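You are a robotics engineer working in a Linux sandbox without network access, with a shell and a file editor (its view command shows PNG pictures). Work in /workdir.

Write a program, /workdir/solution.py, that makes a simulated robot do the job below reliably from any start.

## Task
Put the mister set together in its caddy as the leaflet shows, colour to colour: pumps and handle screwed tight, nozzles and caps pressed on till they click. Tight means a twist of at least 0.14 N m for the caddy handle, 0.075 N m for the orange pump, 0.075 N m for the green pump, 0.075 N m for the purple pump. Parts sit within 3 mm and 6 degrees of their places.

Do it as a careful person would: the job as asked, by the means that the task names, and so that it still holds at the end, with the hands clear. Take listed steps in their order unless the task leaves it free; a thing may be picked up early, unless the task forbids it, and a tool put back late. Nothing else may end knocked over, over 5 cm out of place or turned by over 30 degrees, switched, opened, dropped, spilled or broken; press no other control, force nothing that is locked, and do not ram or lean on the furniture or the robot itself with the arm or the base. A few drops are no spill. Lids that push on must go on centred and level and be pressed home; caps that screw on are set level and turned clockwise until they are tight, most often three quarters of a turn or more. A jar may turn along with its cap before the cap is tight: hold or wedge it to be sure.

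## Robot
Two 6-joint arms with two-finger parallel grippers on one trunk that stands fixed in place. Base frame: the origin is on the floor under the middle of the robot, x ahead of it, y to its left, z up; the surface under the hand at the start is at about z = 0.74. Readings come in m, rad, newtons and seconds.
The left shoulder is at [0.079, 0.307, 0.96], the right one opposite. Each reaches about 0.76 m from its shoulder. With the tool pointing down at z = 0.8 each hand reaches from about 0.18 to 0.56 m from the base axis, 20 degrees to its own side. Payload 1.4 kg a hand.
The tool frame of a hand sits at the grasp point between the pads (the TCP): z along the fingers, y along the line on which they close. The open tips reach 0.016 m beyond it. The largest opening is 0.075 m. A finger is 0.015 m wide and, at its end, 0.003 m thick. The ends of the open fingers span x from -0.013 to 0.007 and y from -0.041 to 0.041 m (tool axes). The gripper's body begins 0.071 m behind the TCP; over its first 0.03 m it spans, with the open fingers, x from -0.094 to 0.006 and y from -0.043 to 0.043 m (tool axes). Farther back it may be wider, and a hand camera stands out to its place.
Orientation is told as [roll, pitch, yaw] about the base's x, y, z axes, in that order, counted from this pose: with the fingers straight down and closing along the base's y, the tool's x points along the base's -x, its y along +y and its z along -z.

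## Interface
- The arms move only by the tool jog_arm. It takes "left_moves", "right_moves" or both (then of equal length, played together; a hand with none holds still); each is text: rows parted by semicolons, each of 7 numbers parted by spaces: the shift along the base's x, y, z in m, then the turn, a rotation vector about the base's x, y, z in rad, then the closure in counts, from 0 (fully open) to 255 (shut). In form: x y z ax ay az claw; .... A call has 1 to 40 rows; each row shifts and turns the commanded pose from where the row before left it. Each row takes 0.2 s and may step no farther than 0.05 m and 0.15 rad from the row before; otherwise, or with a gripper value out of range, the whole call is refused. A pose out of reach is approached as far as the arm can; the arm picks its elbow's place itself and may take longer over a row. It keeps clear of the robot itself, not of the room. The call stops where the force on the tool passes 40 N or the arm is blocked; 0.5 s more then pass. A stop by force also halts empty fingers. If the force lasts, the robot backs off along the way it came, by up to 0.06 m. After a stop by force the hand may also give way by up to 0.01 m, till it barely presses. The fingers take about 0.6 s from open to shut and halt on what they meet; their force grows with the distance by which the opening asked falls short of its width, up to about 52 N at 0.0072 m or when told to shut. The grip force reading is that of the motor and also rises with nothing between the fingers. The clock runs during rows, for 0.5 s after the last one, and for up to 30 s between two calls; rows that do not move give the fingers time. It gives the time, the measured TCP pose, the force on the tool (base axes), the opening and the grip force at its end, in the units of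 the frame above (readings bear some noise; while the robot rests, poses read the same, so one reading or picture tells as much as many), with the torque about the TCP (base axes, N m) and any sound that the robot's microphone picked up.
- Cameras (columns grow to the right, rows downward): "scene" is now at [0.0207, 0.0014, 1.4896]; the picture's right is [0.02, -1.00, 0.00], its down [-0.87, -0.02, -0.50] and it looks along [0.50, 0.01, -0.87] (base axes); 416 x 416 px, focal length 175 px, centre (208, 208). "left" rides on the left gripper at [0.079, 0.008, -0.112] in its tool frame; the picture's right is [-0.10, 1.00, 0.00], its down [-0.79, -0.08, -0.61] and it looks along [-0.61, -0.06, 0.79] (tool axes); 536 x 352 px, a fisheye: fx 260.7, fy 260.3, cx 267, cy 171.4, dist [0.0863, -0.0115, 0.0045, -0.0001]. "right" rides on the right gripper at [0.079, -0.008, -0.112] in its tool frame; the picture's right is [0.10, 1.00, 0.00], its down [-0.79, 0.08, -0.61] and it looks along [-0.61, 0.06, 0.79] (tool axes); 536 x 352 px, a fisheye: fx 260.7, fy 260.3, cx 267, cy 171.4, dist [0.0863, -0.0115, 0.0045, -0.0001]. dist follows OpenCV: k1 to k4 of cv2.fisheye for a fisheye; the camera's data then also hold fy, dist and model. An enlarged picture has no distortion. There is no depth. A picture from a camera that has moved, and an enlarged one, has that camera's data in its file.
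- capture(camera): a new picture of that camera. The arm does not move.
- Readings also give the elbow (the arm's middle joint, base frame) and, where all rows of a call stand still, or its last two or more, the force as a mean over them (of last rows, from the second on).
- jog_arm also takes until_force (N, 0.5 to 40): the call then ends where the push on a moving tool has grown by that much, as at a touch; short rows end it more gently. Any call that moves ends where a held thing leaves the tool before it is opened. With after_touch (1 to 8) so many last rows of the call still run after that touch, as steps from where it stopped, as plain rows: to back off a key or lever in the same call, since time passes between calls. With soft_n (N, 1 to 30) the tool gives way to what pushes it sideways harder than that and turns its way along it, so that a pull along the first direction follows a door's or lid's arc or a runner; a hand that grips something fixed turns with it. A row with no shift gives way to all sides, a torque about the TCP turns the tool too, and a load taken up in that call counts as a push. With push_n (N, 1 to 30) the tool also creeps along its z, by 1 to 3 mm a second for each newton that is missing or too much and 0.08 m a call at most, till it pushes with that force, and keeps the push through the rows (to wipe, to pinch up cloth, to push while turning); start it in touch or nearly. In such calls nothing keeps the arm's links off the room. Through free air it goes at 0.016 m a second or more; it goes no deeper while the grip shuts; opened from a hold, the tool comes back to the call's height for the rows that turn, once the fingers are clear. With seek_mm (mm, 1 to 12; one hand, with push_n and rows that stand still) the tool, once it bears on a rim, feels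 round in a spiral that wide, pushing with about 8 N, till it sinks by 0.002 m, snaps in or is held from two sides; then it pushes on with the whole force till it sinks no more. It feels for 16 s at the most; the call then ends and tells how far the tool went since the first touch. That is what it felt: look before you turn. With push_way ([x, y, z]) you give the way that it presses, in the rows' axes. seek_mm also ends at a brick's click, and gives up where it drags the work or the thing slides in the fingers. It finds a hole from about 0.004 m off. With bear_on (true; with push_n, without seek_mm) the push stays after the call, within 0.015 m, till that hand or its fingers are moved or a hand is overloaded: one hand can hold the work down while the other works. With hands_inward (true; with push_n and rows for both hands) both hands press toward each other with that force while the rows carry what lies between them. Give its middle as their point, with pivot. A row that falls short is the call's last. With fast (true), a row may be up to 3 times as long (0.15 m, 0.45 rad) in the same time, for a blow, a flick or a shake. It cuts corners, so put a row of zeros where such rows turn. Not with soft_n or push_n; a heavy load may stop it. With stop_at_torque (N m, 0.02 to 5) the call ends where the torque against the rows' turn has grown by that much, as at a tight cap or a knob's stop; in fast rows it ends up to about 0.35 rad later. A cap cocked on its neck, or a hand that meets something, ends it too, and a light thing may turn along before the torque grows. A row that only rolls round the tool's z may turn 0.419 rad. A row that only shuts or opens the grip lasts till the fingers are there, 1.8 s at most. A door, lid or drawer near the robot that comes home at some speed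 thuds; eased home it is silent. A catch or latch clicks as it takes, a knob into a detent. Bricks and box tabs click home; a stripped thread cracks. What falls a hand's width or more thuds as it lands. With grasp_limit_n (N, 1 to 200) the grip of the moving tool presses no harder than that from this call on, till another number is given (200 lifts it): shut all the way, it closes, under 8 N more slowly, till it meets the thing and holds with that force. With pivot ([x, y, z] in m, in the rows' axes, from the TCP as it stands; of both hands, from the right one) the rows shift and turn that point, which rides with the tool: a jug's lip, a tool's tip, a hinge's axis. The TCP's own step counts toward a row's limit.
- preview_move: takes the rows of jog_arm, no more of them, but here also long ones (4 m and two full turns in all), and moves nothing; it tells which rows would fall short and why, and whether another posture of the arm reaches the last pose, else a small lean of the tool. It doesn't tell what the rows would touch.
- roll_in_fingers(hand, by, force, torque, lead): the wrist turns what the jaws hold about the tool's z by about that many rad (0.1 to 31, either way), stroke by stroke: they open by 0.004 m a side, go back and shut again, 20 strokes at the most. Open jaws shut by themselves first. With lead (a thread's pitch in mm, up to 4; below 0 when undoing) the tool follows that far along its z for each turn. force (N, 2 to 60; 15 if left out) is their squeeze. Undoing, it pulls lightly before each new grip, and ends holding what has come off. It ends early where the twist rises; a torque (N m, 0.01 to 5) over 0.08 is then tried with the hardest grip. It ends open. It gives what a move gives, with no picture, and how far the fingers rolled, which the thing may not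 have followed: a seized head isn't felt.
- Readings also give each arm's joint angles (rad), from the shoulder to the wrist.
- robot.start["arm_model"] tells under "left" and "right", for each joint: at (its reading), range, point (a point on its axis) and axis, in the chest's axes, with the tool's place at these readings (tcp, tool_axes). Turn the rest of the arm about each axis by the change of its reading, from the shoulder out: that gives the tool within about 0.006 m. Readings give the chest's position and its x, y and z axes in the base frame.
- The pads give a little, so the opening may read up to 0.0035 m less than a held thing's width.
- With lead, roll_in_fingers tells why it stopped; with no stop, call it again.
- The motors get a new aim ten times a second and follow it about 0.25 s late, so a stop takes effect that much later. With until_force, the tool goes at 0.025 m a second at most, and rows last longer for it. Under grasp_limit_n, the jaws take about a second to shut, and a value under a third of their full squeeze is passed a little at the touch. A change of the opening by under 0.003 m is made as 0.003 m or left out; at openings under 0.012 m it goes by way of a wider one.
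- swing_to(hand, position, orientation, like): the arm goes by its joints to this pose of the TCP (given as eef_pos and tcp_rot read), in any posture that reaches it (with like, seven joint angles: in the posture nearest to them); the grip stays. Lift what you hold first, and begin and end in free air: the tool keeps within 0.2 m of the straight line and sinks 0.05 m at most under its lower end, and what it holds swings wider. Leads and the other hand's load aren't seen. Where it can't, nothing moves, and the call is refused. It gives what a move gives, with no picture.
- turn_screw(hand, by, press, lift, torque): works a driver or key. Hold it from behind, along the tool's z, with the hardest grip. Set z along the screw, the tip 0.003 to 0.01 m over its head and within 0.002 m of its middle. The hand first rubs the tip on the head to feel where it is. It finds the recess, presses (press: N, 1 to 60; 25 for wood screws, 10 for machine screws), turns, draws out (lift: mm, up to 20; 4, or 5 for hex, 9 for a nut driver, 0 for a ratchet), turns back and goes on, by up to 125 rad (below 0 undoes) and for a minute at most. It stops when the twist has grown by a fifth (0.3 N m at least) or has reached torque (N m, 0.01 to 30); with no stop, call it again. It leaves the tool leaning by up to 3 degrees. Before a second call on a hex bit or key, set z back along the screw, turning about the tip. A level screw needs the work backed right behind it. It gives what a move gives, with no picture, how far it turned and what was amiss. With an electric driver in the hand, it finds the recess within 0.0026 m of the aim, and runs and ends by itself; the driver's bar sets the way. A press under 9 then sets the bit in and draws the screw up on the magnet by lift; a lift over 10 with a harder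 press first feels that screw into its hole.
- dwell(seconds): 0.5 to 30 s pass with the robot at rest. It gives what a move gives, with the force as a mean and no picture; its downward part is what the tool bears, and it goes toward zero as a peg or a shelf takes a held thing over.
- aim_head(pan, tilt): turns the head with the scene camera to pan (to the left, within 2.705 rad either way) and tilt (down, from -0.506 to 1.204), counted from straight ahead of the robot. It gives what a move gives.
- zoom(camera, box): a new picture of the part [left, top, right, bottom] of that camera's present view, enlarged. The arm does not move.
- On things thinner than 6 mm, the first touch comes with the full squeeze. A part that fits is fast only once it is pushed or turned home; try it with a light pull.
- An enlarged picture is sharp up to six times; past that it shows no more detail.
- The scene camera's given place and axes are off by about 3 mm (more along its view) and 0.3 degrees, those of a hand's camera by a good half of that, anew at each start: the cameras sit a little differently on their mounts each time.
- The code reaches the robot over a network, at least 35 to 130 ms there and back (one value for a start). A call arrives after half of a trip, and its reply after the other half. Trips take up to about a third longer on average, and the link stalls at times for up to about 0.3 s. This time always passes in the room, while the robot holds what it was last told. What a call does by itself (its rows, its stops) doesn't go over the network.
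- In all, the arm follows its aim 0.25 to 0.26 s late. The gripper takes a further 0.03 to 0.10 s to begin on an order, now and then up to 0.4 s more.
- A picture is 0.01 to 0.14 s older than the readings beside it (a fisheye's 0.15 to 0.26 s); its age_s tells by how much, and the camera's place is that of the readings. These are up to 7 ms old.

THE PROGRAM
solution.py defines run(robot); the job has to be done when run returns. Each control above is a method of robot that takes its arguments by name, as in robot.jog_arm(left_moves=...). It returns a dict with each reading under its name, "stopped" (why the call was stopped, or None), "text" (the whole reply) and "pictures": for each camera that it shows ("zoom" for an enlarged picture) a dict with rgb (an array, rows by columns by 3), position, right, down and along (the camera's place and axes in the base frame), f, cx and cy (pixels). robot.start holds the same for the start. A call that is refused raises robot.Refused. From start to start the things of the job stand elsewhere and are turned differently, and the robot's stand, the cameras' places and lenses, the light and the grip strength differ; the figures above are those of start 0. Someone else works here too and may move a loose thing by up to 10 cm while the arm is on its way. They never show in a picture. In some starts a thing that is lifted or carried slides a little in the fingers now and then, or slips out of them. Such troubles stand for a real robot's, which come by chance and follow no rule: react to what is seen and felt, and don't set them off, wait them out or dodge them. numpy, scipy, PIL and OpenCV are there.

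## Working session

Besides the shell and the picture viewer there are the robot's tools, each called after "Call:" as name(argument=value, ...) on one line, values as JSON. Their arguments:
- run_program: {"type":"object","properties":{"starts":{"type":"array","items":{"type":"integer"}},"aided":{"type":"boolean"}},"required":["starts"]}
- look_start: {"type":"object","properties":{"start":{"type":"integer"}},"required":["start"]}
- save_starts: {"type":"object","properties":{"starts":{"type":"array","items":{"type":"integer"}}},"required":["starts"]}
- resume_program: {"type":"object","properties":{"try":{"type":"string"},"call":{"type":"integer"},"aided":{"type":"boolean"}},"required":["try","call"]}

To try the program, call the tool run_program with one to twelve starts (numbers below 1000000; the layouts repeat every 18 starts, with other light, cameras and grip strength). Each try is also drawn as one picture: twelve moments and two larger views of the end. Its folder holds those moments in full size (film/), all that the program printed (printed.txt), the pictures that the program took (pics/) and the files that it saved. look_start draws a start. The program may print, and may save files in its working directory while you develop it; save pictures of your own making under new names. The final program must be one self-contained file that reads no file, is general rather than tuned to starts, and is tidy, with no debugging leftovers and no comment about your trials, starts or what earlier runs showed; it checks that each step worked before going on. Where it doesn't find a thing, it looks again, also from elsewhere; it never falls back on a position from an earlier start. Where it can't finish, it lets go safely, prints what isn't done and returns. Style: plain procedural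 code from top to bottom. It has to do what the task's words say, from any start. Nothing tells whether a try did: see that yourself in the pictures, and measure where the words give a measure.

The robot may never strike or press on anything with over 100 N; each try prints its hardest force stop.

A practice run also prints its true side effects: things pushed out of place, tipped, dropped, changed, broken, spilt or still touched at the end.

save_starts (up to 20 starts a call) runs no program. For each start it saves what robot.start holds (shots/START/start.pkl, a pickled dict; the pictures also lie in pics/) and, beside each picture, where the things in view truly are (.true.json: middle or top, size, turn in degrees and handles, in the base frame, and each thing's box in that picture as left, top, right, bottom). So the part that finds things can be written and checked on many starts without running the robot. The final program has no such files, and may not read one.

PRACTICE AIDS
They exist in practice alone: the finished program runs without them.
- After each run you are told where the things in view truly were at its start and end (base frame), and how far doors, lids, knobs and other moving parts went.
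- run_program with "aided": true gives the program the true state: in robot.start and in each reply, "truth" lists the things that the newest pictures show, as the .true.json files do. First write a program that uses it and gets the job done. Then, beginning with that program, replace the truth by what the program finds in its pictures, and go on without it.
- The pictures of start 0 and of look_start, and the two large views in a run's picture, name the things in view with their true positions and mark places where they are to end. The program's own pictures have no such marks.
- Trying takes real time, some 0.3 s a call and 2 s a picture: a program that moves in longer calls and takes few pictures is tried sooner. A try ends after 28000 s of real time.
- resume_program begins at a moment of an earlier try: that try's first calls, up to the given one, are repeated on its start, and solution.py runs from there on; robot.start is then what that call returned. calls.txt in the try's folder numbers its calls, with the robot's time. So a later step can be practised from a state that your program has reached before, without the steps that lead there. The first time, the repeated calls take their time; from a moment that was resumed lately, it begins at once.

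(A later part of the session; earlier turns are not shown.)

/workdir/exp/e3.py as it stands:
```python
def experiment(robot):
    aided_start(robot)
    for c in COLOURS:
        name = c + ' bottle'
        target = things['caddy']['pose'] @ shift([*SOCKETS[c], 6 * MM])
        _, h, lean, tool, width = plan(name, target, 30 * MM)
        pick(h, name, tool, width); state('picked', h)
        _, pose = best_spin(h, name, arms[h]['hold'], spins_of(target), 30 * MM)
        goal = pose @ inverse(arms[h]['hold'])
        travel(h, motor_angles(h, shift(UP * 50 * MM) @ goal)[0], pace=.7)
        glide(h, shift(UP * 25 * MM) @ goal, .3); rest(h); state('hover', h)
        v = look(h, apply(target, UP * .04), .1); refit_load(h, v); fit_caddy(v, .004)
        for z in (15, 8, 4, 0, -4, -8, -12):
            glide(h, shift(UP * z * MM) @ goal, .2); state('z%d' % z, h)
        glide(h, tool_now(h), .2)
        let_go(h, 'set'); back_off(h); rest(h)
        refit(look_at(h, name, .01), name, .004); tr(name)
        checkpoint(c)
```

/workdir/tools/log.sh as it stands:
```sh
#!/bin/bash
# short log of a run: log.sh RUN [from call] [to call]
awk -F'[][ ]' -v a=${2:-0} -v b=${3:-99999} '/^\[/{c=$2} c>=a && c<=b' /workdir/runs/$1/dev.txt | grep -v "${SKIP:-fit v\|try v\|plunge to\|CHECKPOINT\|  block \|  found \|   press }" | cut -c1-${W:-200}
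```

Call:
run_program(starts=[144,145,146,147,148,149,150,151,152,153,154,155], aided=true)

```text
start 144: the program ran to its end; ended at 1974 s after 1085 calls; force stops 0; side effects: none; picture: runs/050_start144/film.png
truly, at the start (base frame, m): bamboo caddy middle [0.485, -0.008, 0.76], turned -175.0 degrees; orange bottle middle [0.542, 0.135, 0.782], turned 167.0 degrees; green bottle middle [0.446, 0.251, 0.782], turned 158.0 degrees; purple bottle middle [0.431, 0.403, 0.782], turned -9.0 degrees; refill funnel middle [0.461, -0.332, 0.813], turned -158.0 degrees; caddy handle middle [0.313, 0.251, 0.812], turned -164.0 degrees; orange pump middle [0.52, -0.453, 0.753], turned -14.0 degrees; orange nozzle middle [0.391, -0.151, 0.747], turned -151.0 degrees; orange cap middle [0.365, 0.131, 0.754], turned -11.0 degrees; green pump middle [0.373, -0.296, 0.752], turned -130.0 degrees; green nozzle middle [0.346, 0.044, 0.747], turned 33.0 degrees; green cap middle [0.353, 0.189, 0.754], turned -174.0 degrees; purple pump middle [0.563, -0.38, 0.753], turned -179.0 degrees; purple nozzle middle [0.534, -0.159, 0.747], turned 21.0 degrees; purple cap middle [0.288, 0.333, 0.754], turned 92.0 degrees; pump holder middle [0.451, -0.307, 0.775], turned -68.0 degrees
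truly, at the end (base frame, m): bamboo caddy middle [0.484, -0.007, 0.76], turned -173.0 degrees; orange bottle middle [0.517, 0.037, 0.791], turned -110.0 degrees; green bottle middle [0.527, -0.042, 0.791], turned 80.0 degrees; purple bottle middle [0.45, -0.051, 0.791], turned -55.0 degrees; refill funnel middle [0.441, 0.027, 0.77], turned -119.0 degrees; caddy handle middle [0.484, -0.007, 0.841], turned 162.0 degrees; orange pump middle [0.517, 0.037, 0.81], turned -157.0 degrees; orange nozzle middle [0.517, 0.037, 0.852], turned -122.0 degrees; orange cap middle [0.517, 0.037, 0.852], turned -16.0 degrees; green pump middle [0.527, -0.042, 0.811], turned 166.0 degrees; green nozzle middle [0.527, -0.042, 0.853], turned 16.0 degrees; green cap middle [0.527, -0.042, 0.853], turned 151.0 degrees; purple pump middle [0.45, -0.051, 0.81], turned -127.0 degrees; purple nozzle middle [0.45, -0.051, 0.852], turned 46.0 degrees; purple cap middle [0.45, -0.051, 0.852], turned 111.0 degrees; pink mailer right front ear middle [0.319, 0.685, 0.741], turned to -0.0 degrees (shut 90.0, open 0.0)
truly, parts that move: pink mailer right front ear turns from 90 (shut) to 0 (open) degrees: -0 at the start, -0 to -0 on the way, -0 at the end
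Trouble: the left arm stopped: stopped in row 15 (left hand): the held thing left the tool; the commanded pose is now the measured one
Trouble: the orange pump is not where it was
The mister set is together.

start 145: the program ran to its end; ended at 1731 s after 1054 calls; force stops 0; side effects: none; picture: runs/050_start145/film.png
truly, at the start (base frame, m): bamboo caddy middle [0.504, -0.034, 0.76], turned 28.0 degrees; orange bottle middle [0.417, 0.13, 0.782], turned -135.0 degrees; green bottle middle [0.659, 0.29, 0.782], turned -103.0 degrees; purple bottle middle [0.528, 0.127, 0.782], turned 159.0 degrees; refill funnel middle [0.605, -0.296, 0.813], turned 180.0 degrees; caddy handle middle [0.543, 0.338, 0.812], turned 155.0 degrees; orange pump middle [0.383, -0.207, 0.753], turned -95.0 degrees; orange cap middle [0.537, 0.282, 0.754], turned -68.0 degrees; green pump middle [0.725, -0.35, 0.752], turned 128.0 degrees; green nozzle middle [0.433, -0.201, 0.747], turned -93.0 degrees; green cap middle [0.437, 0.307, 0.754], turned -2.0 degrees; purple pump middle [0.388, -0.365, 0.755], turned 81.0 degrees; purple nozzle middle [0.389, -0.391, 0.747], turned 147.0 degrees; purple cap middle [0.416, 0.239, 0.754], turned 2.0 degrees; soap box middle [0.515, 0.485, 0.748], turned -84.0 degrees; pump holder middle [0.605, -0.27, 0.775], turned -90.0 degrees
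truly, at the end (base frame, m): bamboo caddy middle [0.504, -0.035, 0.76], turned 31.0 degrees; orange bottle middle [0.491, -0.088, 0.791], turned -141.0 degrees; green bottle middle [0.451, -0.021, 0.791], turned -140.0 degrees; purple bottle middle [0.518, 0.019, 0.791], turned 159.0 degrees; refill funnel middle [0.558, -0.048, 0.77], turned -149.0 degrees; caddy handle middle [0.504, -0.035, 0.841], turned 118.0 degrees; orange pump middle [0.491, -0.088, 0.81], turned -134.0 degrees; orange cap middle [0.491, -0.088, 0.852], turned -168.0 degrees; green pump middle [0.451, -0.021, 0.81], turned -103.0 degrees; green nozzle middle [0.451, -0.021, 0.852], turned -63.0 degrees; green cap middle [0.451, -0.021, 0.852], turned -30.0 degrees; purple pump middle [0.518, 0.019, 0.81], turned -141.0 degrees; purple nozzle middle [0.518, 0.019, 0.852], turned -164.0 degrees; purple cap middle [0.518, 0.019, 0.852], turned -19.0 degrees
The mister set is together.

start 146: the program ran to its end; ended at 1847 s after 1047 calls; force stops 0; side effects: none; picture: runs/050_start146/film.png
truly, at the start (base frame, m): bamboo caddy middle [0.412, 0.24, 0.76], turned -41.0 degrees; orange bottle middle [0.327, 0.467, 0.782], turned -143.0 degrees; green bottle middle [0.332, 0.36, 0.782], turned 36.0 degrees; purple bottle middle [0.532, 0.301, 0.782], turned -102.0 degrees; refill funnel middle [0.691, 0.051, 0.813], turned -147.0 degrees; caddy handle middle [0.091, 0.492, 0.812], turned -148.0 degrees; orange pump middle [0.467, 0.093, 0.753], turned -159.0 degrees; orange nozzle middle [0.503, -0.054, 0.747], turned -170.0 degrees; orange cap middle [0.247, 0.357, 0.754], turned -112.0 degrees; green pump middle [0.433, 0.022, 0.753], turned -105.0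 degrees; green nozzle middle [0.302, 0.299, 0.747], turned 65.0 degrees; green cap middle [0.377, 0.44, 0.754], turned -42.0 degrees; purple pump middle [0.627, -0.007, 0.753], turned 34.0 degrees; purple cap middle [0.43, 0.395, 0.754], turned 92.0 degrees; hand cream box middle [0.099, 0.629, 0.748], turned -39.0 degrees; soap box middle [0.021, 0.566, 0.748], turned -39.0 degrees
truly, at the end (base frame, m): bamboo caddy middle [0.412, 0.24, 0.76], turned -41.0 degrees; orange bottle middle [0.356, 0.237, 0.791], turned -176.0 degrees; green bottle middle [0.407, 0.295, 0.791], turned 38.0 degrees; purple bottle middle [0.466, 0.244, 0.791], turned -101.0 degrees; refill funnel middle [0.416, 0.186, 0.77], turned -138.0 degrees; caddy handle middle [0.412, 0.24, 0.841], turned 139.0 degrees; orange pump middle [0.356, 0.237, 0.81], turned -167.0 degrees; orange nozzle middle [0.356, 0.237, 0.853], turned -151.0 degrees; orange cap middle [0.356, 0.237, 0.852], turned 177.0 degrees; green pump middle [0.407, 0.295, 0.81], turned 138.0 degrees; green nozzle middle [0.407, 0.295, 0.852], turned 48.0 degrees; green cap middle [0.407, 0.295, 0.852], turned -71.0 degrees; purple pump middle [0.466, 0.244, 0.81], turned 128.0 degrees; purple cap middle [0.466, 0.244, 0.852], turned 75.0 degrees; soap box middle [0.021, 0.566, 0.748], turned -39.0 degrees; pink mailer right inner wall middle [-0.071, 0.644, 0.741], turned to 0.0 degrees (shut 90.0, open 0.0)
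truly, parts that move: pink mailer right inner wall turns from 90 (shut) to 0 (open) degrees: 0 at the start, 0 to 0 on the way, 0 at the end
The mister set is together.

start 147: the program ran to its end; ended at 1779 s after 1020 calls; force stops 0; side effects: none; picture: runs/050_start147/film.png
truly, at the start (base frame, m): bamboo caddy middle [0.487, 0.127, 0.76], turned 5.0 degrees; orange bottle middle [0.364, 0.498, 0.782], turned 76.0 degrees; green bottle middle [0.328, 0.414, 0.782], turned -35.0 degrees; purple bottle middle [0.349, 0.238, 0.782], turned -6.0 degrees; refill funnel middle [0.516, -0.18, 0.813], turned -178.0 degrees; caddy handle middle [0.44, 0.383, 0.812], turned -163.0 degrees; orange pump middle [0.395, -0.269, 0.753], turned 145.0 degrees; orange nozzle middle [0.636, -0.159, 0.747], turned 1.0 degrees; orange cap middle [0.386, 0.326, 0.754], turned -66.0 degrees; green pump middle [0.591, -0.096, 0.752], turned -112.0 degrees; green nozzle middle [0.433, -0.026, 0.747], turned -72.0 degrees; green cap middle [0.601, 0.278, 0.754], turned 10.0 degrees; purple pump middle [0.467, -0.205, 0.761], turned 74.0 degrees; purple nozzle middle [0.367, -0.157, 0.747], turned -180.0 degrees; purple cap middle [0.338, 0.1, 0.754], turned 32.0 degrees; pump holder middle [0.515, -0.154, 0.775], turned -88.0 degrees
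truly, at the end (base frame, m): bamboo caddy middle [0.487, 0.127, 0.76], turned 5.0 degrees; orange bottle middle [0.451, 0.085, 0.791], turned 20.0 degrees; green bottle middle [0.445, 0.163, 0.791], turned -63.0 degrees; purple bottle middle [0.523, 0.17, 0.791], turned -3.0 degrees; refill funnel middle [0.53, 0.092, 0.77], turned -154.0 degrees; caddy handle middle [0.487, 0.127, 0.841], turned 168.0 degrees; orange pump middle [0.451, 0.085, 0.81], turned -125.0 degrees; orange nozzle middle [0.451, 0.085, 0.852], turned -14.0 degrees; orange cap middle [0.451, 0.085, 0.852], turned -61.0 degrees; green pump middle [0.445, 0.163, 0.81], turned 178.0 degrees; green nozzle middle [0.445, 0.163, 0.852], turned -58.0 degrees; green cap middle [0.445, 0.163, 0.852], turned -4.0 degrees; purple pump middle [0.523, 0.17, 0.81], turned -164.0 degrees; purple nozzle middle [0.523, 0.17, 0.852], turned -131.0 degrees; purple cap middle [0.523, 0.17, 0.852], turned 55.0 degrees
The mister set is together.

start 148: the program ran to its end; ended at 1821 s after 1002 calls; force stops 0; side effects: none; picture: runs/050_start148/film.png
truly, at the start (base frame, m): bamboo caddy middle [0.526, -0.06, 0.76], turned -67.0 degrees; orange bottle middle [0.601, 0.308, 0.782], turned 155.0 degrees; green bottle middle [0.419, 0.15, 0.782], turned 103.0 degrees; purple bottle middle [0.604, 0.089, 0.782], turned 152.0 degrees; refill funnel middle [0.57, -0.323, 0.813], turned -165.0 degrees; caddy handle middle [0.459, 0.253, 0.812], turned -148.0 degrees; orange pump middle [0.43, -0.285, 0.753], turned 147.0 degrees; orange nozzle middle [0.369, -0.436, 0.747], turned 69.0 degrees; orange cap middle [0.346, 0.129, 0.754], turned -169.0 degrees; green pump middle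 [0.352, -0.174, 0.753], turned 15.0 degrees; green nozzle middle [0.518, -0.445, 0.747], turned -46.0 degrees; green cap middle [0.528, 0.276, 0.754], turned 6.0 degrees; purple pump middle [0.363, -0.342, 0.753], turned 161.0 degrees; purple nozzle middle [0.405, -0.3, 0.747], turned -111.0 degrees; purple cap middle [0.485, 0.161, 0.754], turned -92.0 degrees; pump holder middle [0.563, -0.298, 0.775], turned -75.0 degrees
truly, at the end (base frame, m): bamboo caddy middle [0.526, -0.059, 0.76], turned -66.0 degrees; orange bottle middle [0.474, -0.039, 0.791], turned 130.0 degrees; green bottle middle [0.546, -0.007, 0.791], turned 98.0 degrees; purple bottle middle [0.578, -0.08, 0.791], turned -171.0 degrees; refill funnel middle [0.506, -0.11, 0.77], turned -143.0 degrees; caddy handle middle [0.526, -0.059, 0.841], turned 165.0 degrees; orange pump middle [0.474, -0.039, 0.81], turned -153.0 degrees; orange nozzle middle [0.474, -0.039, 0.853], turned 131.0 degrees; orange cap middle [0.474, -0.039, 0.852], turned 161.0 degrees; green pump middle [0.546, -0.007, 0.81], turned 134.0 degrees; green nozzle middle [0.546, -0.007, 0.852], turned 1.0 degrees; green cap middle [0.546, -0.007, 0.852], turned 48.0 degrees; purple pump middle [0.578, -0.08, 0.81], turned -138.0 degrees; purple nozzle middle [0.578, -0.08, 0.852], turned -82.0 degrees; purple cap middle [0.578, -0.08, 0.852], turned -122.0 degrees; pink mailer right front ear middle [0.369, 0.635, 0.741], turned to -0.0 degrees (shut 90.0, open 0.0)
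truly, parts that move: pink mailer right front ear turns from 90 (shut) to 0 (open) degrees: -0 at the start, -0 to -0 on the way, -0 at the end
Trouble: no clear way for the left arm
The mister set is together.

start 149: the program ran to its end; ended at 1281 s after 793 calls; force stops 0; side effects: none; picture: runs/050_start149/film.png
truly, at the start (base frame, m): bamboo caddy middle [0.507, -0.102, 0.76], turned 144.0 degrees; orange bottle middle [0.423, 0.172, 0.782], turned -7.0 degrees; green bottle middle [0.463, 0.058, 0.782], turned -101.0 degrees; purple bottle middle [0.525, 0.073, 0.782], turned 77.0 degrees; refill funnel middle [0.571, -0.382, 0.813], turned 164.0 degrees; caddy handle middle [0.511, 0.208, 0.812], turned 151.0 degrees; orange pump middle [0.698, -0.148, 0.753], turned -151.0 degrees; orange nozzle middle [0.422, -0.26, 0.747], turned 125.0 degrees; orange cap middle [0.723, 0.221, 0.754], turned -88.0 degrees; green pump middle [0.371, -0.27, 0.753], turned -162.0 degrees; green nozzle middle [0.719, -0.462, 0.747], turned 96.0 degrees; green cap middle [0.689, 0.092, 0.754], turned 176.0 degrees; purple pump middle [0.365, -0.323, 0.753], turned 138.0 degrees; purple nozzle middle [0.716, -0.245, 0.747], turned -81.0 degrees; purple cap middle [0.617, 0.196, 0.754], turned -140.0 degrees; soap box middle [0.515, 0.385, 0.748], turned -84.0 degrees
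truly, at the end (base frame, m): bamboo caddy middle [0.508, -0.101, 0.76], turned 144.0 degrees; orange bottle middle [0.562, -0.092, 0.791], turned -21.0 degrees; green bottle middle [0.516, -0.155, 0.791], turned -142.0 degrees; purple bottle middle [0.452, -0.11, 0.791], turned 44.0 degrees; refill funnel middle [0.499, -0.047, 0.77], turned -163.0 degrees; caddy handle middle [0.511, 0.208, 0.812], turned 151.0 degrees; orange pump middle [0.562, -0.092, 0.81], turned -138.0 degrees; orange nozzle middle [0.562, -0.092, 0.852], turned 138.0 degrees; orange cap middle [0.723, 0.221, 0.754], turned -88.0 degrees; green pump middle [0.516, -0.155, 0.81], turned -163.0 degrees; green nozzle middle [0.719, -0.462, 0.747], turned 96.0 degrees; green cap middle [0.689, 0.092, 0.754], turned 176.0 degrees; purple pump middle [0.452, -0.11, 0.81], turned -142.0 degrees; purple nozzle middle [0.452, -0.11, 0.852], turned -41.0 degrees; purple cap middle [0.617, 0.196, 0.754], turned -140.0 degrees; pink mailer right front ear middle [0.419, 0.585, 0.741], turned to -0.0 degrees (shut 90.0, open 0.0)
truly, parts that move: pink mailer right front ear turns from 90 (shut) to 0 (open) degrees: -0 at the start, -0 to -0 on the way, -0 at the end
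Trouble: the right arm stopped: stopped in row 5 (right hand): the held thing left the tool; the commanded pose is now the measured one
Trouble: neither hand can get the green nozzle to its place
Trouble: neither hand can get the green nozzle to its place
Trouble: neither hand can get the green nozzle to its place
Trouble: neither hand can get the green nozzle to its place
Trouble: neither hand can get the green nozzle to its place
Trouble: neither hand can get the green nozzle to its place
Trouble: neither hand can get the green nozzle to its place
Not done: green nozzle, orange cap, green cap, purple cap, handle

start 150: the program ran to its end; ended at 1693 s after 1042 calls; force stops 0; side effects: none; picture: runs/050_start150/film.png
truly, at the start (base frame, m): bamboo caddy middle [0.497, -0.07, 0.76], turned -87.0 degrees; orange bottle middle [0.638, 0.021, 0.782], turned -166.0 degrees; green bottle middle [0.535, 0.078, 0.782], turned 159.0 degrees; purple bottle middle [0.65, 0.264, 0.782], turned -139.0 degrees; refill funnel middle [0.603, -0.309, 0.813], turned 176.0 degrees; caddy handle middle [0.561, 0.307, 0.812], turned 169.0 degrees; orange pump middle [0.451, -0.255, 0.753], turned 67.0 degrees; orange nozzle middle [0.38, -0.33, 0.747], turned 32.0 degrees; orange cap middle [0.358, 0.2, 0.754], turned 65.0 degrees; green pump middle [0.484, -0.407, 0.753], turned 20.0 degrees; green nozzle middle [0.37, -0.075, 0.747], turned -168.0 degrees; green cap middle [0.377, 0.131, 0.754], turned -118.0 degrees; purple pump middle [0.401, -0.203, 0.753], turned -47.0 degrees; purple nozzle middle [0.465, -0.437, 0.747], turned -18.0 degrees; purple cap middle [0.377, 0.072, 0.754], turned -50.0 degrees; soap box middle [0.465, 0.435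, 0.748], turned -84.0 degrees
truly, at the end (base frame, m): bamboo caddy middle [0.498, -0.069, 0.76], turned -86.0 degrees; orange bottle middle [0.457, -0.032, 0.791], turned -174.0 degrees; green bottle middle [0.534, -0.028, 0.791], turned -91.0 degrees; purple bottle middle [0.539, -0.105, 0.791], turned 151.0 degrees; refill funnel middle [0.462, -0.11, 0.77], turned -158.0 degrees; caddy handle middle [0.498, -0.069, 0.841], turned 111.0 degrees; orange pump middle [0.457, -0.032, 0.81], turned -138.0 degrees; orange nozzle middle [0.457, -0.032, 0.852], turned 77.0 degrees; orange cap middle [0.457, -0.032, 0.852], turned 50.0 degrees; green pump middle [0.534, -0.028, 0.81], turned -42.0 degrees; green nozzle middle [0.534, -0.028, 0.852], turned -177.0 degrees; green cap middle [0.534, -0.028, 0.852], turned -134.0 degrees; purple pump middle [0.539, -0.105, 0.81], turned -162.0 degrees; purple cap middle [0.539, -0.105, 0.852], turned -76.0 degrees; pink mailer right front ear middle [0.369, 0.635, 0.741], turned to -0.0 degrees (shut 90.0, open 0.0)
truly, parts that move: pink mailer right front ear turns from 90 (shut) to 0 (open) degrees: -0 at the start, -0 to -0 on the way, -0 at the end
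The mister set is together.

start 151: the program ran to its end; ended at 1966 s after 1151 calls; force stops 0; side effects: none; picture: runs/050_start151/film.png
truly, at the start (base frame, m): bamboo caddy middle [0.538, 0.056, 0.76], turned 10.0 degrees; orange bottle middle [0.369, 0.199, 0.782], turned 41.0 degrees; green bottle middle [0.357, 0.322, 0.782], turned -158.0 degrees; purple bottle middle [0.565, 0.208, 0.782], turned -130.0 degrees; refill funnel middle [0.551, -0.204, 0.813], turned 180.0 degrees; caddy handle middle [0.575, 0.426, 0.812], turned 175.0 degrees; orange pump middle [0.644, -0.141, 0.753], turned -58.0 degrees; orange nozzle middle [0.429, -0.284, 0.747], turned 121.0 degrees; orange cap middle [0.475, 0.487, 0.754], turned -143.0 degrees; green pump middle [0.44, -0.242, 0.752], turned -39.0 degrees; green nozzle middle [0.461, -0.159, 0.747], turned -68.0 degrees; green cap middle [0.383, 0.043, 0.754], turned -8.0 degrees; purple pump middle [0.383, -0.224, 0.753], turned 89.0 degrees; purple nozzle middle [0.38, -0.096, 0.747], turned 100.0 degrees; purple cap middle [0.553, 0.369, 0.754], turned -132.0 degrees; soap box middle [0.465, 0.585, 0.748], turned -84.0 degrees
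truly, at the end (base frame, m): bamboo caddy middle [0.54, 0.061, 0.76], turned 13.0 degrees; orange bottle middle [0.509, 0.014, 0.791], turned 41.0 degrees; green bottle middle [0.493, 0.09, 0.791], turned -169.0 degrees; purple bottle middle [0.57, 0.107, 0.791], turned -126.0 degrees; refill funnel middle [0.587, 0.031, 0.77], turned -158.0 degrees; caddy handle middle [0.54, 0.061, 0.841], turned 152.0 degrees; orange pump middle [0.509, 0.014, 0.81], turned -128.0 degrees; orange cap middle [0.509, 0.014, 0.852], turned 158.0 degrees; green pump middle [0.493, 0.09, 0.81], turned 175.0 degrees; green nozzle middle [0.493, 0.09, 0.852], turned -50.0 degrees; green cap middle [0.493, 0.09, 0.852], turned 5.0 degrees; purple pump middle [0.57, 0.107, 0.81], turned -116.0 degrees; purple nozzle middle [0.57, 0.107, 0.852], turned 131.0 degrees; purple cap middle [0.57, 0.107, 0.852], turned 175.0 degrees
The mister set is together.

start 152: the program ran to its end; ended at 904 s after 519 calls; force stops 0; side effects: none; picture: runs/050_start152/film.png
truly, at the start (base frame, m): bamboo caddy middle [0.525, 0.025, 0.76], turned -90.0 degrees; orange bottle middle [0.492, 0.398, 0.782], turned -18.0 degrees; green bottle middle [0.497, 0.251, 0.782], turned 122.0 degrees; purple bottle middle [0.385, 0.134, 0.782], turned 77.0 degrees; refill funnel middle [0.645, -0.251, 0.813], turned -172.0 degrees; caddy handle middle [0.431, 0.342, 0.812], turned -158.0 degrees; orange pump middle [0.442, -0.11, 0.753], turned -124.0 degrees; orange nozzle middle [0.402, -0.004, 0.747], turned -23.0 degrees; orange cap middle [0.368, 0.25, 0.754], turned -169.0 degrees; green pump middle [0.648, -0.014, 0.753], turned -147.0 degrees; green nozzle middle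 [0.406, -0.124, 0.747], turned 127.0 degrees; green cap middle [0.456, 0.174, 0.754], turned 70.0 degrees; purple pump middle [0.577, -0.133, 0.753], turned 77.0 degrees; purple nozzle middle [0.366, 0.021, 0.747], turned -107.0 degrees; purple cap middle [0.377, 0.321, 0.754], turned -8.0 degrees; pump holder middle [0.641, -0.225, 0.775], turned -82.0 degrees
truly, at the end (base frame, m): bamboo caddy middle [0.525, 0.025, 0.76], turned -90.0 degrees; orange bottle middle [0.492, 0.398, 0.782], turned -18.0 degrees; green bottle middle [0.564, 0.063, 0.791], turned 110.0 degrees; purple bottle middle [0.565, -0.014, 0.791], turned 59.0 degrees; refill funnel middle [0.486, -0.013, 0.77], turned -150.0 degrees; caddy handle middle [0.431, 0.342, 0.812], turned -158.0 degrees; orange pump middle [0.442, -0.11, 0.753], turned -124.0 degrees; orange nozzle middle [0.402, -0.004, 0.747], turned -23.0 degrees; orange cap middle [0.368, 0.25, 0.754], turned -169.0 degrees; green pump middle [0.648, -0.014, 0.753], turned -147.0 degrees; green nozzle middle [0.406, -0.124, 0.747], turned 127.0 degrees; green cap middle [0.456, 0.174, 0.754], turned 70.0 degrees; purple pump middle [0.577, -0.133, 0.753], turned 77.0 degrees; purple nozzle middle [0.366, 0.021, 0.747], turned -107.0 degrees; purple cap middle [0.377, 0.321, 0.754], turned -8.0 degrees; pink mailer right front ear middle [0.369, 0.735, 0.741], turned to -0.0 degrees (shut 90.0, open 0.0)
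truly, parts that move: pink mailer right front ear turns from 90 (shut) to 0 (open) degrees: -0 at the start, -0 to -0 on the way, -0 at the end
Trouble: the orange bottle is not to be seen
Trouble: the orange bottle is not to be seen
Trouble: the orange bottle is not to be seen
Trouble: the orange bottle is not to be seen
Trouble: the orange bottle is not to be seen
Trouble: the orange bottle is not to be seen
Trouble: the orange bottle is not to be seen
Not done: orange bottle, orange pump, green pump, purple pump, orange nozzle, green nozzle, purple nozzle, orange cap, green cap, purple cap, handle

start 153: the program ran to its end; ended at 1902 s after 1135 calls; force stops 0; side effects: none; picture: runs/050_start153/film.png
truly, at the start (base frame, m): bamboo caddy middle [0.478, 0.082, 0.76], turned -100.0 degrees; orange bottle middle [0.442, 0.268, 0.782], turned 140.0 degrees; green bottle middle [0.307, 0.146, 0.782], turned -69.0 degrees; purple bottle middle [0.291, 0.266, 0.782], turned 150.0 degrees; refill funnel middle [0.459, -0.25, 0.813], turned 173.0 degrees; caddy handle middle [0.256, 0.407, 0.812], turned -143.0 degrees; orange pump middle [0.265, -0.321, 0.753], turned -112.0 degrees; orange nozzle middle [0.267, -0.151, 0.747], turned -79.0 degrees; orange cap middle [0.646, 0.238, 0.754], turned -176.0 degrees; green pump middle [0.421, -0.342, 0.753], turned 107.0 degrees; green nozzle middle [0.356, -0.226, 0.747], turned 130.0 degrees; green cap middle [0.358, -0.1, 0.754], turned -3.0 degrees; purple pump middle [0.338, -0.236, 0.753], turned -81.0 degrees; purple nozzle middle [0.3, -0.072, 0.747], turned -33.0 degrees; purple cap middle [0.334, 0.384, 0.754], turned 39.0 degrees; soap box middle [0.365, 0.535, 0.748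], turned -84.0 degrees
truly, at the end (base frame, m): bamboo caddy middle [0.48, 0.084, 0.76], turned -98.0 degrees; orange bottle middle [0.447, 0.129, 0.791], turned 122.0 degrees; green bottle middle [0.524, 0.118, 0.791], turned -48.0 degrees; purple bottle middle [0.513, 0.039, 0.791], turned 77.0 degrees; refill funnel middle [0.436, 0.05, 0.77], turned -146.0 degrees; caddy handle middle [0.48, 0.084, 0.841], turned -169.0 degrees; orange pump middle [0.447, 0.129, 0.81], turned -132.0 degrees; orange nozzle middle [0.447, 0.129, 0.852], turned -40.0 degrees; orange cap middle [0.447, 0.129, 0.852], turned -178.0 degrees; green pump middle [0.524, 0.118, 0.81], turned -134.0 degrees; green nozzle middle [0.524, 0.118, 0.852], turned 170.0 degrees; green cap middle [0.524, 0.118, 0.852], turned 29.0 degrees; purple pump middle [0.513, 0.039, 0.81], turned -118.0 degrees; purple nozzle middle [0.513, 0.039, 0.852], turned -19.0 degrees; purple cap middle [0.513, 0.039, 0.852], turned -71.0 degrees; pink mailer right front ear middle [0.269, 0.735, 0.741], turned to -0.0 degrees (shut 90.0, open 0.0)
truly, parts that move: pink mailer right front ear turns from 90 (shut) to 0 (open) degrees: -0 at the start, -0 to -0 on the way, -0 at the end
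Trouble: the purple nozzle does not go in
The mister set is together.

start 154: the program ran to its end; ended at 1791 s after 1066 calls; force stops 0; side effects: none; picture: runs/050_start154/film.png
truly, at the start (base frame, m): bamboo caddy middle [0.365, 0.088, 0.76], turned -10.0 degrees; orange bottle middle [0.363, 0.342, 0.782], turned 91.0 degrees; green bottle middle [0.617, 0.442, 0.782], turned 103.0 degrees; purple bottle middle [0.471, 0.243, 0.782], turned 89.0 degrees; refill funnel middle [0.54, -0.201, 0.813], turned -164.0 degrees; caddy handle middle [0.445, 0.435, 0.812], turned -143.0 degrees; orange pump middle [0.585, 0.154, 0.753], turned -46.0 degrees; orange nozzle middle [0.366, -0.101, 0.747], turned 45.0 degrees; orange cap middle [0.375, 0.229, 0.754], turned -110.0 degrees; green pump middle [0.609, -0.166, 0.753], turned -94.0 degrees; green nozzle middle [0.417, -0.212, 0.747], turned -128.0 degrees; green cap middle [0.584, 0.079, 0.754], turned 42.0 degrees; purple pump middle [0.576, -0.084, 0.752], turned 38.0 degrees; purple nozzle middle [0.289, -0.281, 0.747], turned 38.0 degrees; purple cap middle [0.57, 0.287, 0.754], turned 40.0 degrees; pump holder middle [0.533, -0.176, 0.775], turned -74.0 degrees
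truly, at the end (base frame, m): bamboo caddy middle [0.365, 0.088, 0.76], turned -9.0 degrees; orange bottle middle [0.32, 0.055, 0.791], turned 57.0 degrees; green bottle middle [0.333, 0.133, 0.791], turned 64.0 degrees; purple bottle middle [0.41, 0.121, 0.791], turned 83.0 degrees; refill funnel middle [0.397, 0.043, 0.77], turned -135.0 degrees; caddy handle middle [0.365, 0.088, 0.841], turned 161.0 degrees; orange pump middle [0.32, 0.055, 0.81], turned -130.0 degrees; orange nozzle middle [0.32, 0.055, 0.852], turned 59.0 degrees; orange cap middle [0.32, 0.055, 0.852], turned -143.0 degrees; green pump middle [0.333, 0.133, 0.81], turned -127.0 degrees; green nozzle middle [0.333, 0.133, 0.852], turned -85.0 degrees; green cap middle [0.333, 0.133, 0.852], turned 44.0 degrees; purple pump middle [0.41, 0.121, 0.81], turned -103.0 degrees; purple nozzle middle [0.41, 0.121, 0.853], turned 22.0 degrees; purple cap middle [0.41, 0.121, 0.852], turned 19.0 degrees; soap box middle [0.415, 0.585, 0.748], turned -84.0 degrees
The mister set is together.

start 155: the program ran to its end; ended at 2088 s after 1163 calls; force stops 0; side effects: none; picture: runs/050_start155/film.png
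truly, at the start (base frame, m): bamboo caddy middle [0.463, 0.229, 0.76], turned 88.0 degrees; orange bottle middle [0.339, 0.263, 0.782], turned -127.0 degrees; green bottle middle [0.39, 0.458, 0.782], turned 126.0 degrees; purple bottle middle [0.364, 0.359, 0.782], turned 6.0 degrees; refill funnel middle [0.555, -0.146, 0.813], turned 180.0 degrees; caddy handle middle [0.536, 0.481, 0.812], turned -143.0 degrees; orange pump middle [0.496, -0.247, 0.753], turned 147.0 degrees; orange nozzle middle [0.365, 0.006, 0.747], turned -144.0 degrees; green pump middle [0.464, -0.038, 0.753], turned -69.0 degrees; green nozzle middle [0.49, 0.059, 0.747], turned 58.0 degrees; purple pump middle [0.622, -0.005, 0.753], turned 82.0 degrees; purple nozzle middle [0.373, 0.122, 0.747], turned 118.0 degrees; purple cap middle [0.491, 0.354, 0.754], turned -109.0 degrees; soap box middle [0.465, 0.635, 0.748], turned -84.0 degrees; pump holder middle [0.555, -0.12, 0.775], turned -90.0 degrees; pink mailer right inner wall middle [0.455, 0.756, 0.741], turned to 0.0 degrees (shut 90.0, open 0.0)
truly, at the end (base frame, m): bamboo caddy middle [0.462, 0.229, 0.76], turned 88.0 degrees; orange bottle middle [0.499, 0.189, 0.791], turned -123.0 degrees; green bottle middle [0.421, 0.191, 0.791], turned 94.0 degrees; purple bottle middle [0.424, 0.269, 0.791], turned 147.0 degrees; refill funnel middle [0.503, 0.266, 0.77], turned -105.0 degrees; caddy handle middle [0.462, 0.229, 0.841], turned -175.0 degrees; orange pump middle [0.499, 0.189, 0.81], turned -118.0 degrees; orange nozzle middle [0.499, 0.189, 0.852], turned -110.0 degrees; orange cap middle [0.499, 0.189, 0.852], turned -53.0 degrees; green pump middle [0.421, 0.191, 0.81], turned -125.0 degrees; green nozzle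 middle [0.421, 0.191, 0.852], turned 51.0 degrees; green cap middle [0.421, 0.191, 0.852], turned 45.0 degrees; purple pump middle [0.424, 0.269, 0.81], turned -164.0 degrees; purple nozzle middle [0.424, 0.269, 0.852], turned 131.0 degrees; purple cap middle [0.424, 0.269, 0.852], turned -116.0 degrees
truly, parts that move: pink mailer right inner wall turns from 90 (shut) to 0 (open) degrees: 0 at the start, 0 to 0 on the way, 0 at the end
Trouble: the purple pump is not in the hand as it should be
Trouble: the purple pump is not where it was
Trouble: the purple pump is not in the hand as it should be
Trouble: the purple pump is not where it was
The mister set is together.
```

```bash
cd /workdir; cp -r src src_bak_050; SKIP='fit v\|plunge\|press' W=170 tools/log.sh 050_start152 0 200 | grep -i "orange bottle\|block\|TROUBLE" | head -30; ls runs/050_start152/v | head -60 | tr '\n' ' '
```

```text
[10 8s]   block caddy 1.00
[10 8s]   block rack 0.90
[10 8s]   block leaflet 0.83
[10 8s]    try v1 orange bottle 0.82
[86 159s]   block caddy 1.00
[86 159s]   block rack 0.99
[86 159s]   block leaflet 0.99
[136 244s]   block caddy 1.00
[136 244s]   block rack 0.99
[136 244s]   block leaflet 0.99
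[198 348s]   block caddy 1.00
[198 348s]   block rack 0.99
[198 348s]   block leaflet 0.94
001.jpg 001.pkl 002.jpg 002.pkl 003.jpg 003.pkl 004.jpg 004.pkl 005.jpg 005.pkl 006.jpg 006.pkl 007.jpg 007.pkl 008.jpg 008.pkl 009.jpg 009.pkl 010.jpg 010.pkl 011.jpg 011.pkl 012.jpg 012.pkl 013.jpg 013.pkl 014.jpg 014.pkl 015.jpg 015.pkl 016.jpg 016.pkl 017.jpg 017.pkl 018.jpg 018.pkl 019.jpg 019.pkl 020.jpg 020.pkl 021.jpg 021.pkl 022.jpg 022.pkl 023.jpg 023.pkl 024.jpg 024.pkl 025.jpg 025.pkl 026.jpg 026.pkl 027.jpg 027.pkl 028.jpg 028.pkl 029.jpg 029.pkl 030.jpg 030.pkl 
```

```bash
cd /workdir && W=200 SKIP='fit v\|plunge\|press\|try v\|block\|stroke\|inspect\|CHECKP\|reach miss\|attempt' tools/log.sh 050_start149 | grep -n -i "nozzle\|TROUBLE\|ROBOT" | cut -c1-230 | head -40; cat tools/lib.py; cat tmp/e3.py
```

```text
12:[12 7s]   found orange nozzle 1.00 [ 419.58 -263.57  739.98] [ 0. -0.  1.]
13:[12 7s]   found green nozzle 1.00 [ 719.95 -467.42  739.95] [0. 0. 1.]
14:[12 7s]   found purple nozzle 1.00 [ 717.62 -248.25  739.92] [-0.  0.  1.]
16:[90 149s]   fence orange nozzle now 0 later 0
24:[160 261s]   ROBOT jog_arm ['stopped in row 5 (right hand): the held thing left the tool; the commanded pose is now the measured one']
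46:[627 1121s]  plan orange nozzle right lean -30 span 14 roll 0.00 open 34 grasp 0.8 total 3.0
50:[659 1171s]   ROBOT jog_arm ['heard: snap']
51:[665 1178s] DONE orange nozzle (array([54.,  9., 92.]), 1, [0.508, -0.101, 0.76], 144.0) cpu 72
52:[665 1178s]  plan green nozzle right lean -53 span 14 roll 0.00 open 24 grasp 29.0 total 32.5
53:[683 1197s]  plan purple nozzle right lean -45 span 14 roll 0.00 open 34 grasp 13.8 total 16.5
61:[723 1251s]   ROBOT jog_arm ['heard: snap']
62:[729 1258s] DONE purple nozzle (array([-56.,  -9.,  92.]), 0, [0.508, -0.101, 0.76], 144.0) cpu 79
"""offline access to the program's functions:  from lib import *"""
import glob, pickle, sys, json
exec(compile(''.join(open(f).read() for f in sorted(glob.glob('/workdir/src/p[0-9]*.py'))), 'prog', 'exec'))
np.set_printoptions(linewidth=200, suppress=True, precision=2)
def load_view(path):
    d = pickle.load(open(path if path.startswith('/') else '/workdir/runs/' + path, 'rb'))
    arms.clear(); arms.update(d['arms']); things.clear(); things.update(d['things']); world['table'] = d['table']; world.update(d.get('world', {}))
    return with_shades(d['view'])
def say(*a): VERB and print(*a)
VERB=[]
def load_cp(path):
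    d = pickle.load(open('/workdir/runs/' + path, 'rb'))
    for store, key in ((world, 'world'), (arms, 'arms'), (things, 'things')): store.clear(); store.update(d[key])
    return d
def top_view(title='', S=700, extra=()):
    im = np.full((int(.75*S), int(1.0*S), 3), 255, np.uint8)
    px = lambda p: np.c_[(.5 - p[:, 1]) * S, (.9 - p[:, 0]) * S].astype(np.int32)
    col = dict(orange=(0,120,255), green=(0,160,0), purple=(160,0,140), steel=(120,120,120), brown=(20,50,90))
    for n, t in things.items():
        if t['boxes'] is not None:
            for m, h in t['boxes']: cv2.polylines(im, [cv2.convexHull(px(apply(t['pose'], m + CORNERS * h)))], True, (0, 0, 255) if 'clutter' in n else (60, 120, 160), 1)
        else:
            pr = SHAPES[t['kind']]['profile']
            for (z0, r0), (z1, r1) in zip(pr, pr[1:]):
                cv2.fillConvexPoly(im, cv2.convexHull(px(apply(t['pose'], np.vstack([ring(UP*z0, r0, 1)[0], ring(UP*z1, r1, 1)[0]])))), col[t['colour']])
    for h in HANDS:
        c = px(arms[h]['point'][:1])[0]
        for r in (.46, .6, .7): cv2.circle(im, tuple(int(v) for v in c), int(r * S), (200, 200, 200), 1)
    cv2.putText(im, title, (5, 18), 0, .6, (0, 0, 0), 1)
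    return im
_load_cp0 = load_cp
def _upgrade():
    for arm in arms.values():
        upper, fore = np.diff(arm['square'][1][1:4], axis=0)
        arm['straight'] = SQUARE[2] - angle_between(upper * [1, 0, 1], fore * [1, 0, 1])
def load_cp(path):
    d = _load_cp0(path); _upgrade(); return d
_load_view0 = load_view
def load_view(path):
    v = _load_view0(path); _upgrade(); return v

_with_shades0 = with_shades
def with_shades(view):
    world.setdefault('whites', {}); world.setdefault('fallen', set()); world.setdefault('top', np.float32([[.2,-.6],[.9,-.6],[.9,.7],[.2,.7]]))
    return _with_shades0(view)
_load_cp1 = load_cp
def load_cp(path):
    d = _load_cp1(path); world.setdefault('whites', {}); world.setdefault('fallen', set()); world.setdefault('top', np.float32([[.2,-.6],[.9,-.6],[.9,.7],[.2,.7]])); return d
_upgrade0 = _upgrade
def _upgrade():
    _upgrade0()
    for arm in arms.values(): arm.setdefault('barred', []); arm.setdefault('goal', np.eye(4))
# table outline + scene detection on the first overviews
import sys; sys.path.insert(0,'/workdir/tools')
from lib import *
ims=[]
for run in sys.argv[2:]:
    world.clear()
    v=load_view(run.split('runs/')[1]+'/v/001.pkl'); truth=pickle.load(open('/workdir/'+run+'/cp_end.pkl','rb'))
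    world['top']=find_table(v); things.clear(); find_blocks(v)
    found=[]
    import lib
    find_parts(v, missing())
    T=pickle.load(open('/workdir/'+run+'/v/020.pkl','rb'))['truth'] if 1 else {}
    bad=[]
    for n in PARTS:
        t=T.get({'funnel': 'refill funnel', 'handle': 'caddy handle'}.get(n,n))
        if n not in things: bad.append(n+' missing')
        elif t and length((middle_of(things[n])-t['centre'])[:2])>.018: bad.append(n+' off %.0f'%(length((middle_of(things[n])-t['centre'])[:2])*1000))
    m=-outside(world['top'],np.array([t['centre'] for n,t in T.items() if any(k in n for k in ('bottle','pump','nozzle','cap','handle','funnel'))])).max()
    print(run[-6:],'least margin %.0f'%(m*1000),bad,flush=True)
    im=v['rgb'][...,::-1].copy(); P=np.c_[world['top'][:,0],np.full(len(world['top']),world['table'])]
    cv2.polylines(im,[project(v,P).astype(np.int32)],True,(0,0,255),5)
    ims.append(cv2.resize(im,(400,200)))
while len(ims)%3: ims.append(0*ims[0])
cv2.imwrite(sys.argv[1],np.vstack([np.hstack(ims[i:i+3]) for i in range(0,len(ims),3)]))
```

```bash
cd /workdir && W=200 SKIP='fit v\|plunge\|press\|block\|stroke\|inspect\|CHECKP\|reach miss\|attempt' tools/log.sh 050_start149 655 800 | cut -c1-230 | head -30; echo; W=150 SKIP='fit v\|plunge\|press\|block' tools/log.sh 050_start152 0 140 | cut -c1-150 | head -60; python3 -c "
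import cv2
im=cv2.imread('runs/050_start152/v/001.jpg'); print(im.shape); cv2.imwrite('tmp/a.png', cv2.resize(im,None,fx=.6,fy=.6,interpolation=cv2.INTER_AREA))"
```

```text
[657 1169s]    seen height 5.3 beyond -3.9 across -0.0 dep 32
[659 1171s]   ROBOT jog_arm ['heard: snap']
[665 1178s] DONE orange nozzle (array([54.,  9., 92.]), 1, [0.508, -0.101, 0.76], 144.0) cpu 72
[665 1178s]  plan green nozzle right lean -53 span 14 roll 0.00 open 24 grasp 29.0 total 32.5
[683 1197s]  plan purple nozzle right lean -45 span 14 roll 0.00 open 34 grasp 13.8 total 16.5
[693 1215s]  put: cost 2.6 seat [-0.  0.  1.]
[706 1236s]    seen height 7.4 beyond -0.4 across -0.2 dep 17
[710 1240s]    seen height 7.4 beyond -0.5 across -0.1 dep 17
[712 1242s]    seen height 7.3 beyond -0.6 across -0.2 dep 16
[714 1243s]    seen height 8.4 beyond 2.1 across -0.0 dep 20
[716 1245s]    seen height 8.1 beyond 1.5 across 0.0 dep 18
[720 1249s]    seen height 5.9 beyond -4.0 across -0.0 dep 17
[723 1251s]   ROBOT jog_arm ['heard: snap']
[729 1258s] DONE purple nozzle (array([-56.,  -9.,  92.]), 0, [0.508, -0.101, 0.76], 144.0) cpu 79
[793 1268s] END cpu 89

[10 8s]    try v1 funnel 0.95
[10 8s]   found funnel 0.95 [ 641.06 -249.41  792.99] [-0.  0.  1.]
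[10 8s]    try v1 orange bottle 0.82
[10 8s]    try v1 green bottle 1.00
[10 8s]   found green bottle 1.00 [493.15 250.53 739.94] [0. 0. 1.]
[10 8s]    try v1 purple bottle 0.93
[10 8s]   found purple bottle 0.93 [381.   134.43 739.92] [0. 0. 1.]
[10 8s]    try v1 handle 0.87
[10 8s]   found handle 0.87 [426.17 341.16 739.87] [-0.  0.  1.]
[10 8s]    try v1 orange pump 0.91
[10 8s]   found orange pump 0.91 [ 414.54 -145.43  754.85] [ 0.56  0.83 -0.02]
[10 8s]    try v1 green pump 0.96
[10 8s]   found green pump 0.96 [607.56 -36.56 756.41] [ 0.84  0.55 -0.04]
[10 8s]    try v1 purple pump 0.91
[10 8s]   found purple pump 0.91 [585.31 -90.57 751.59] [-0.25 -0.97  0.03]
[10 8s]    try v1 orange cap 1.00
[10 8s]   found orange cap 1.00 [364.28 249.56 739.91] [-0. -0.  1.]
[10 8s]    try v1 green cap 1.00
[10 8s]   found green cap 1.00 [452.36 174.05 739.92] [-0.  0.  1.]
[10 8s]    try v1 purple cap 1.00
[10 8s]   found purple cap 1.00 [373.04 321.06 739.88] [-0.  0.  1.]
[10 8s]    try v1 orange nozzle 1.00
[10 8s]   found orange nozzle 1.00 [398.81  -3.61 739.98] [-0.  0.  1.]
[10 8s]    try v1 green nozzle 1.00
[10 8s]   found green nozzle 1.00 [ 402.34 -123.54  739.97] [-0. -0.  1.]
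[10 8s]    try v1 purple nozzle 0.96
[10 8s]   found purple nozzle 0.96 [362.81  21.3  739.99] [-0. -0.  1.]
[99 186s] CHECKPOINT ready call 99
[99 186s]   fence orange pump now 0 later 0
[99 186s]   fence green pump now 18 later 26
[99 186s]   fence purple pump now 9 later 9
[99 186s]   fence orange nozzle now 0 later 0
[99 186s]   fence green nozzle now 1 later 0
[99 186s]   fence purple nozzle now 0 later 0
[99 186s]   fence green cap now 0 later 0
[99 186s] CHECKPOINT funnel_99 call 99
[99 186s]  plan funnel right lean -40 span 36 roll 0.00 open 56 grasp 1.5 total 3.7
[104 199s]    reach miss [-1.34 -0.52 -1.42]
[105 201s]    reach miss [-3.85 -1.01 -0.92]
[109 206s]  put: cost 2.2 seat [0. 0. 1.]
[112 211s]   attempt funnel 0 correction 0.0 0.0
[127 238s]   inspect funnel off [0.32 0.12 0.6 ] tilt 1.4 share 0.81
[127 238s] DONE funnel (array([-39., -38.,  10.]), 0, [0.525, 0.025, 0.76], -90.0) cpu 34
[136 244s] CHECKPOINT green_bottle_136 call 136
[136 244s]  plan green bottle left lean -30 span 36 roll 0.00 open 56 grasp 0.8 total 2.0
(832, 1664, 3)
```

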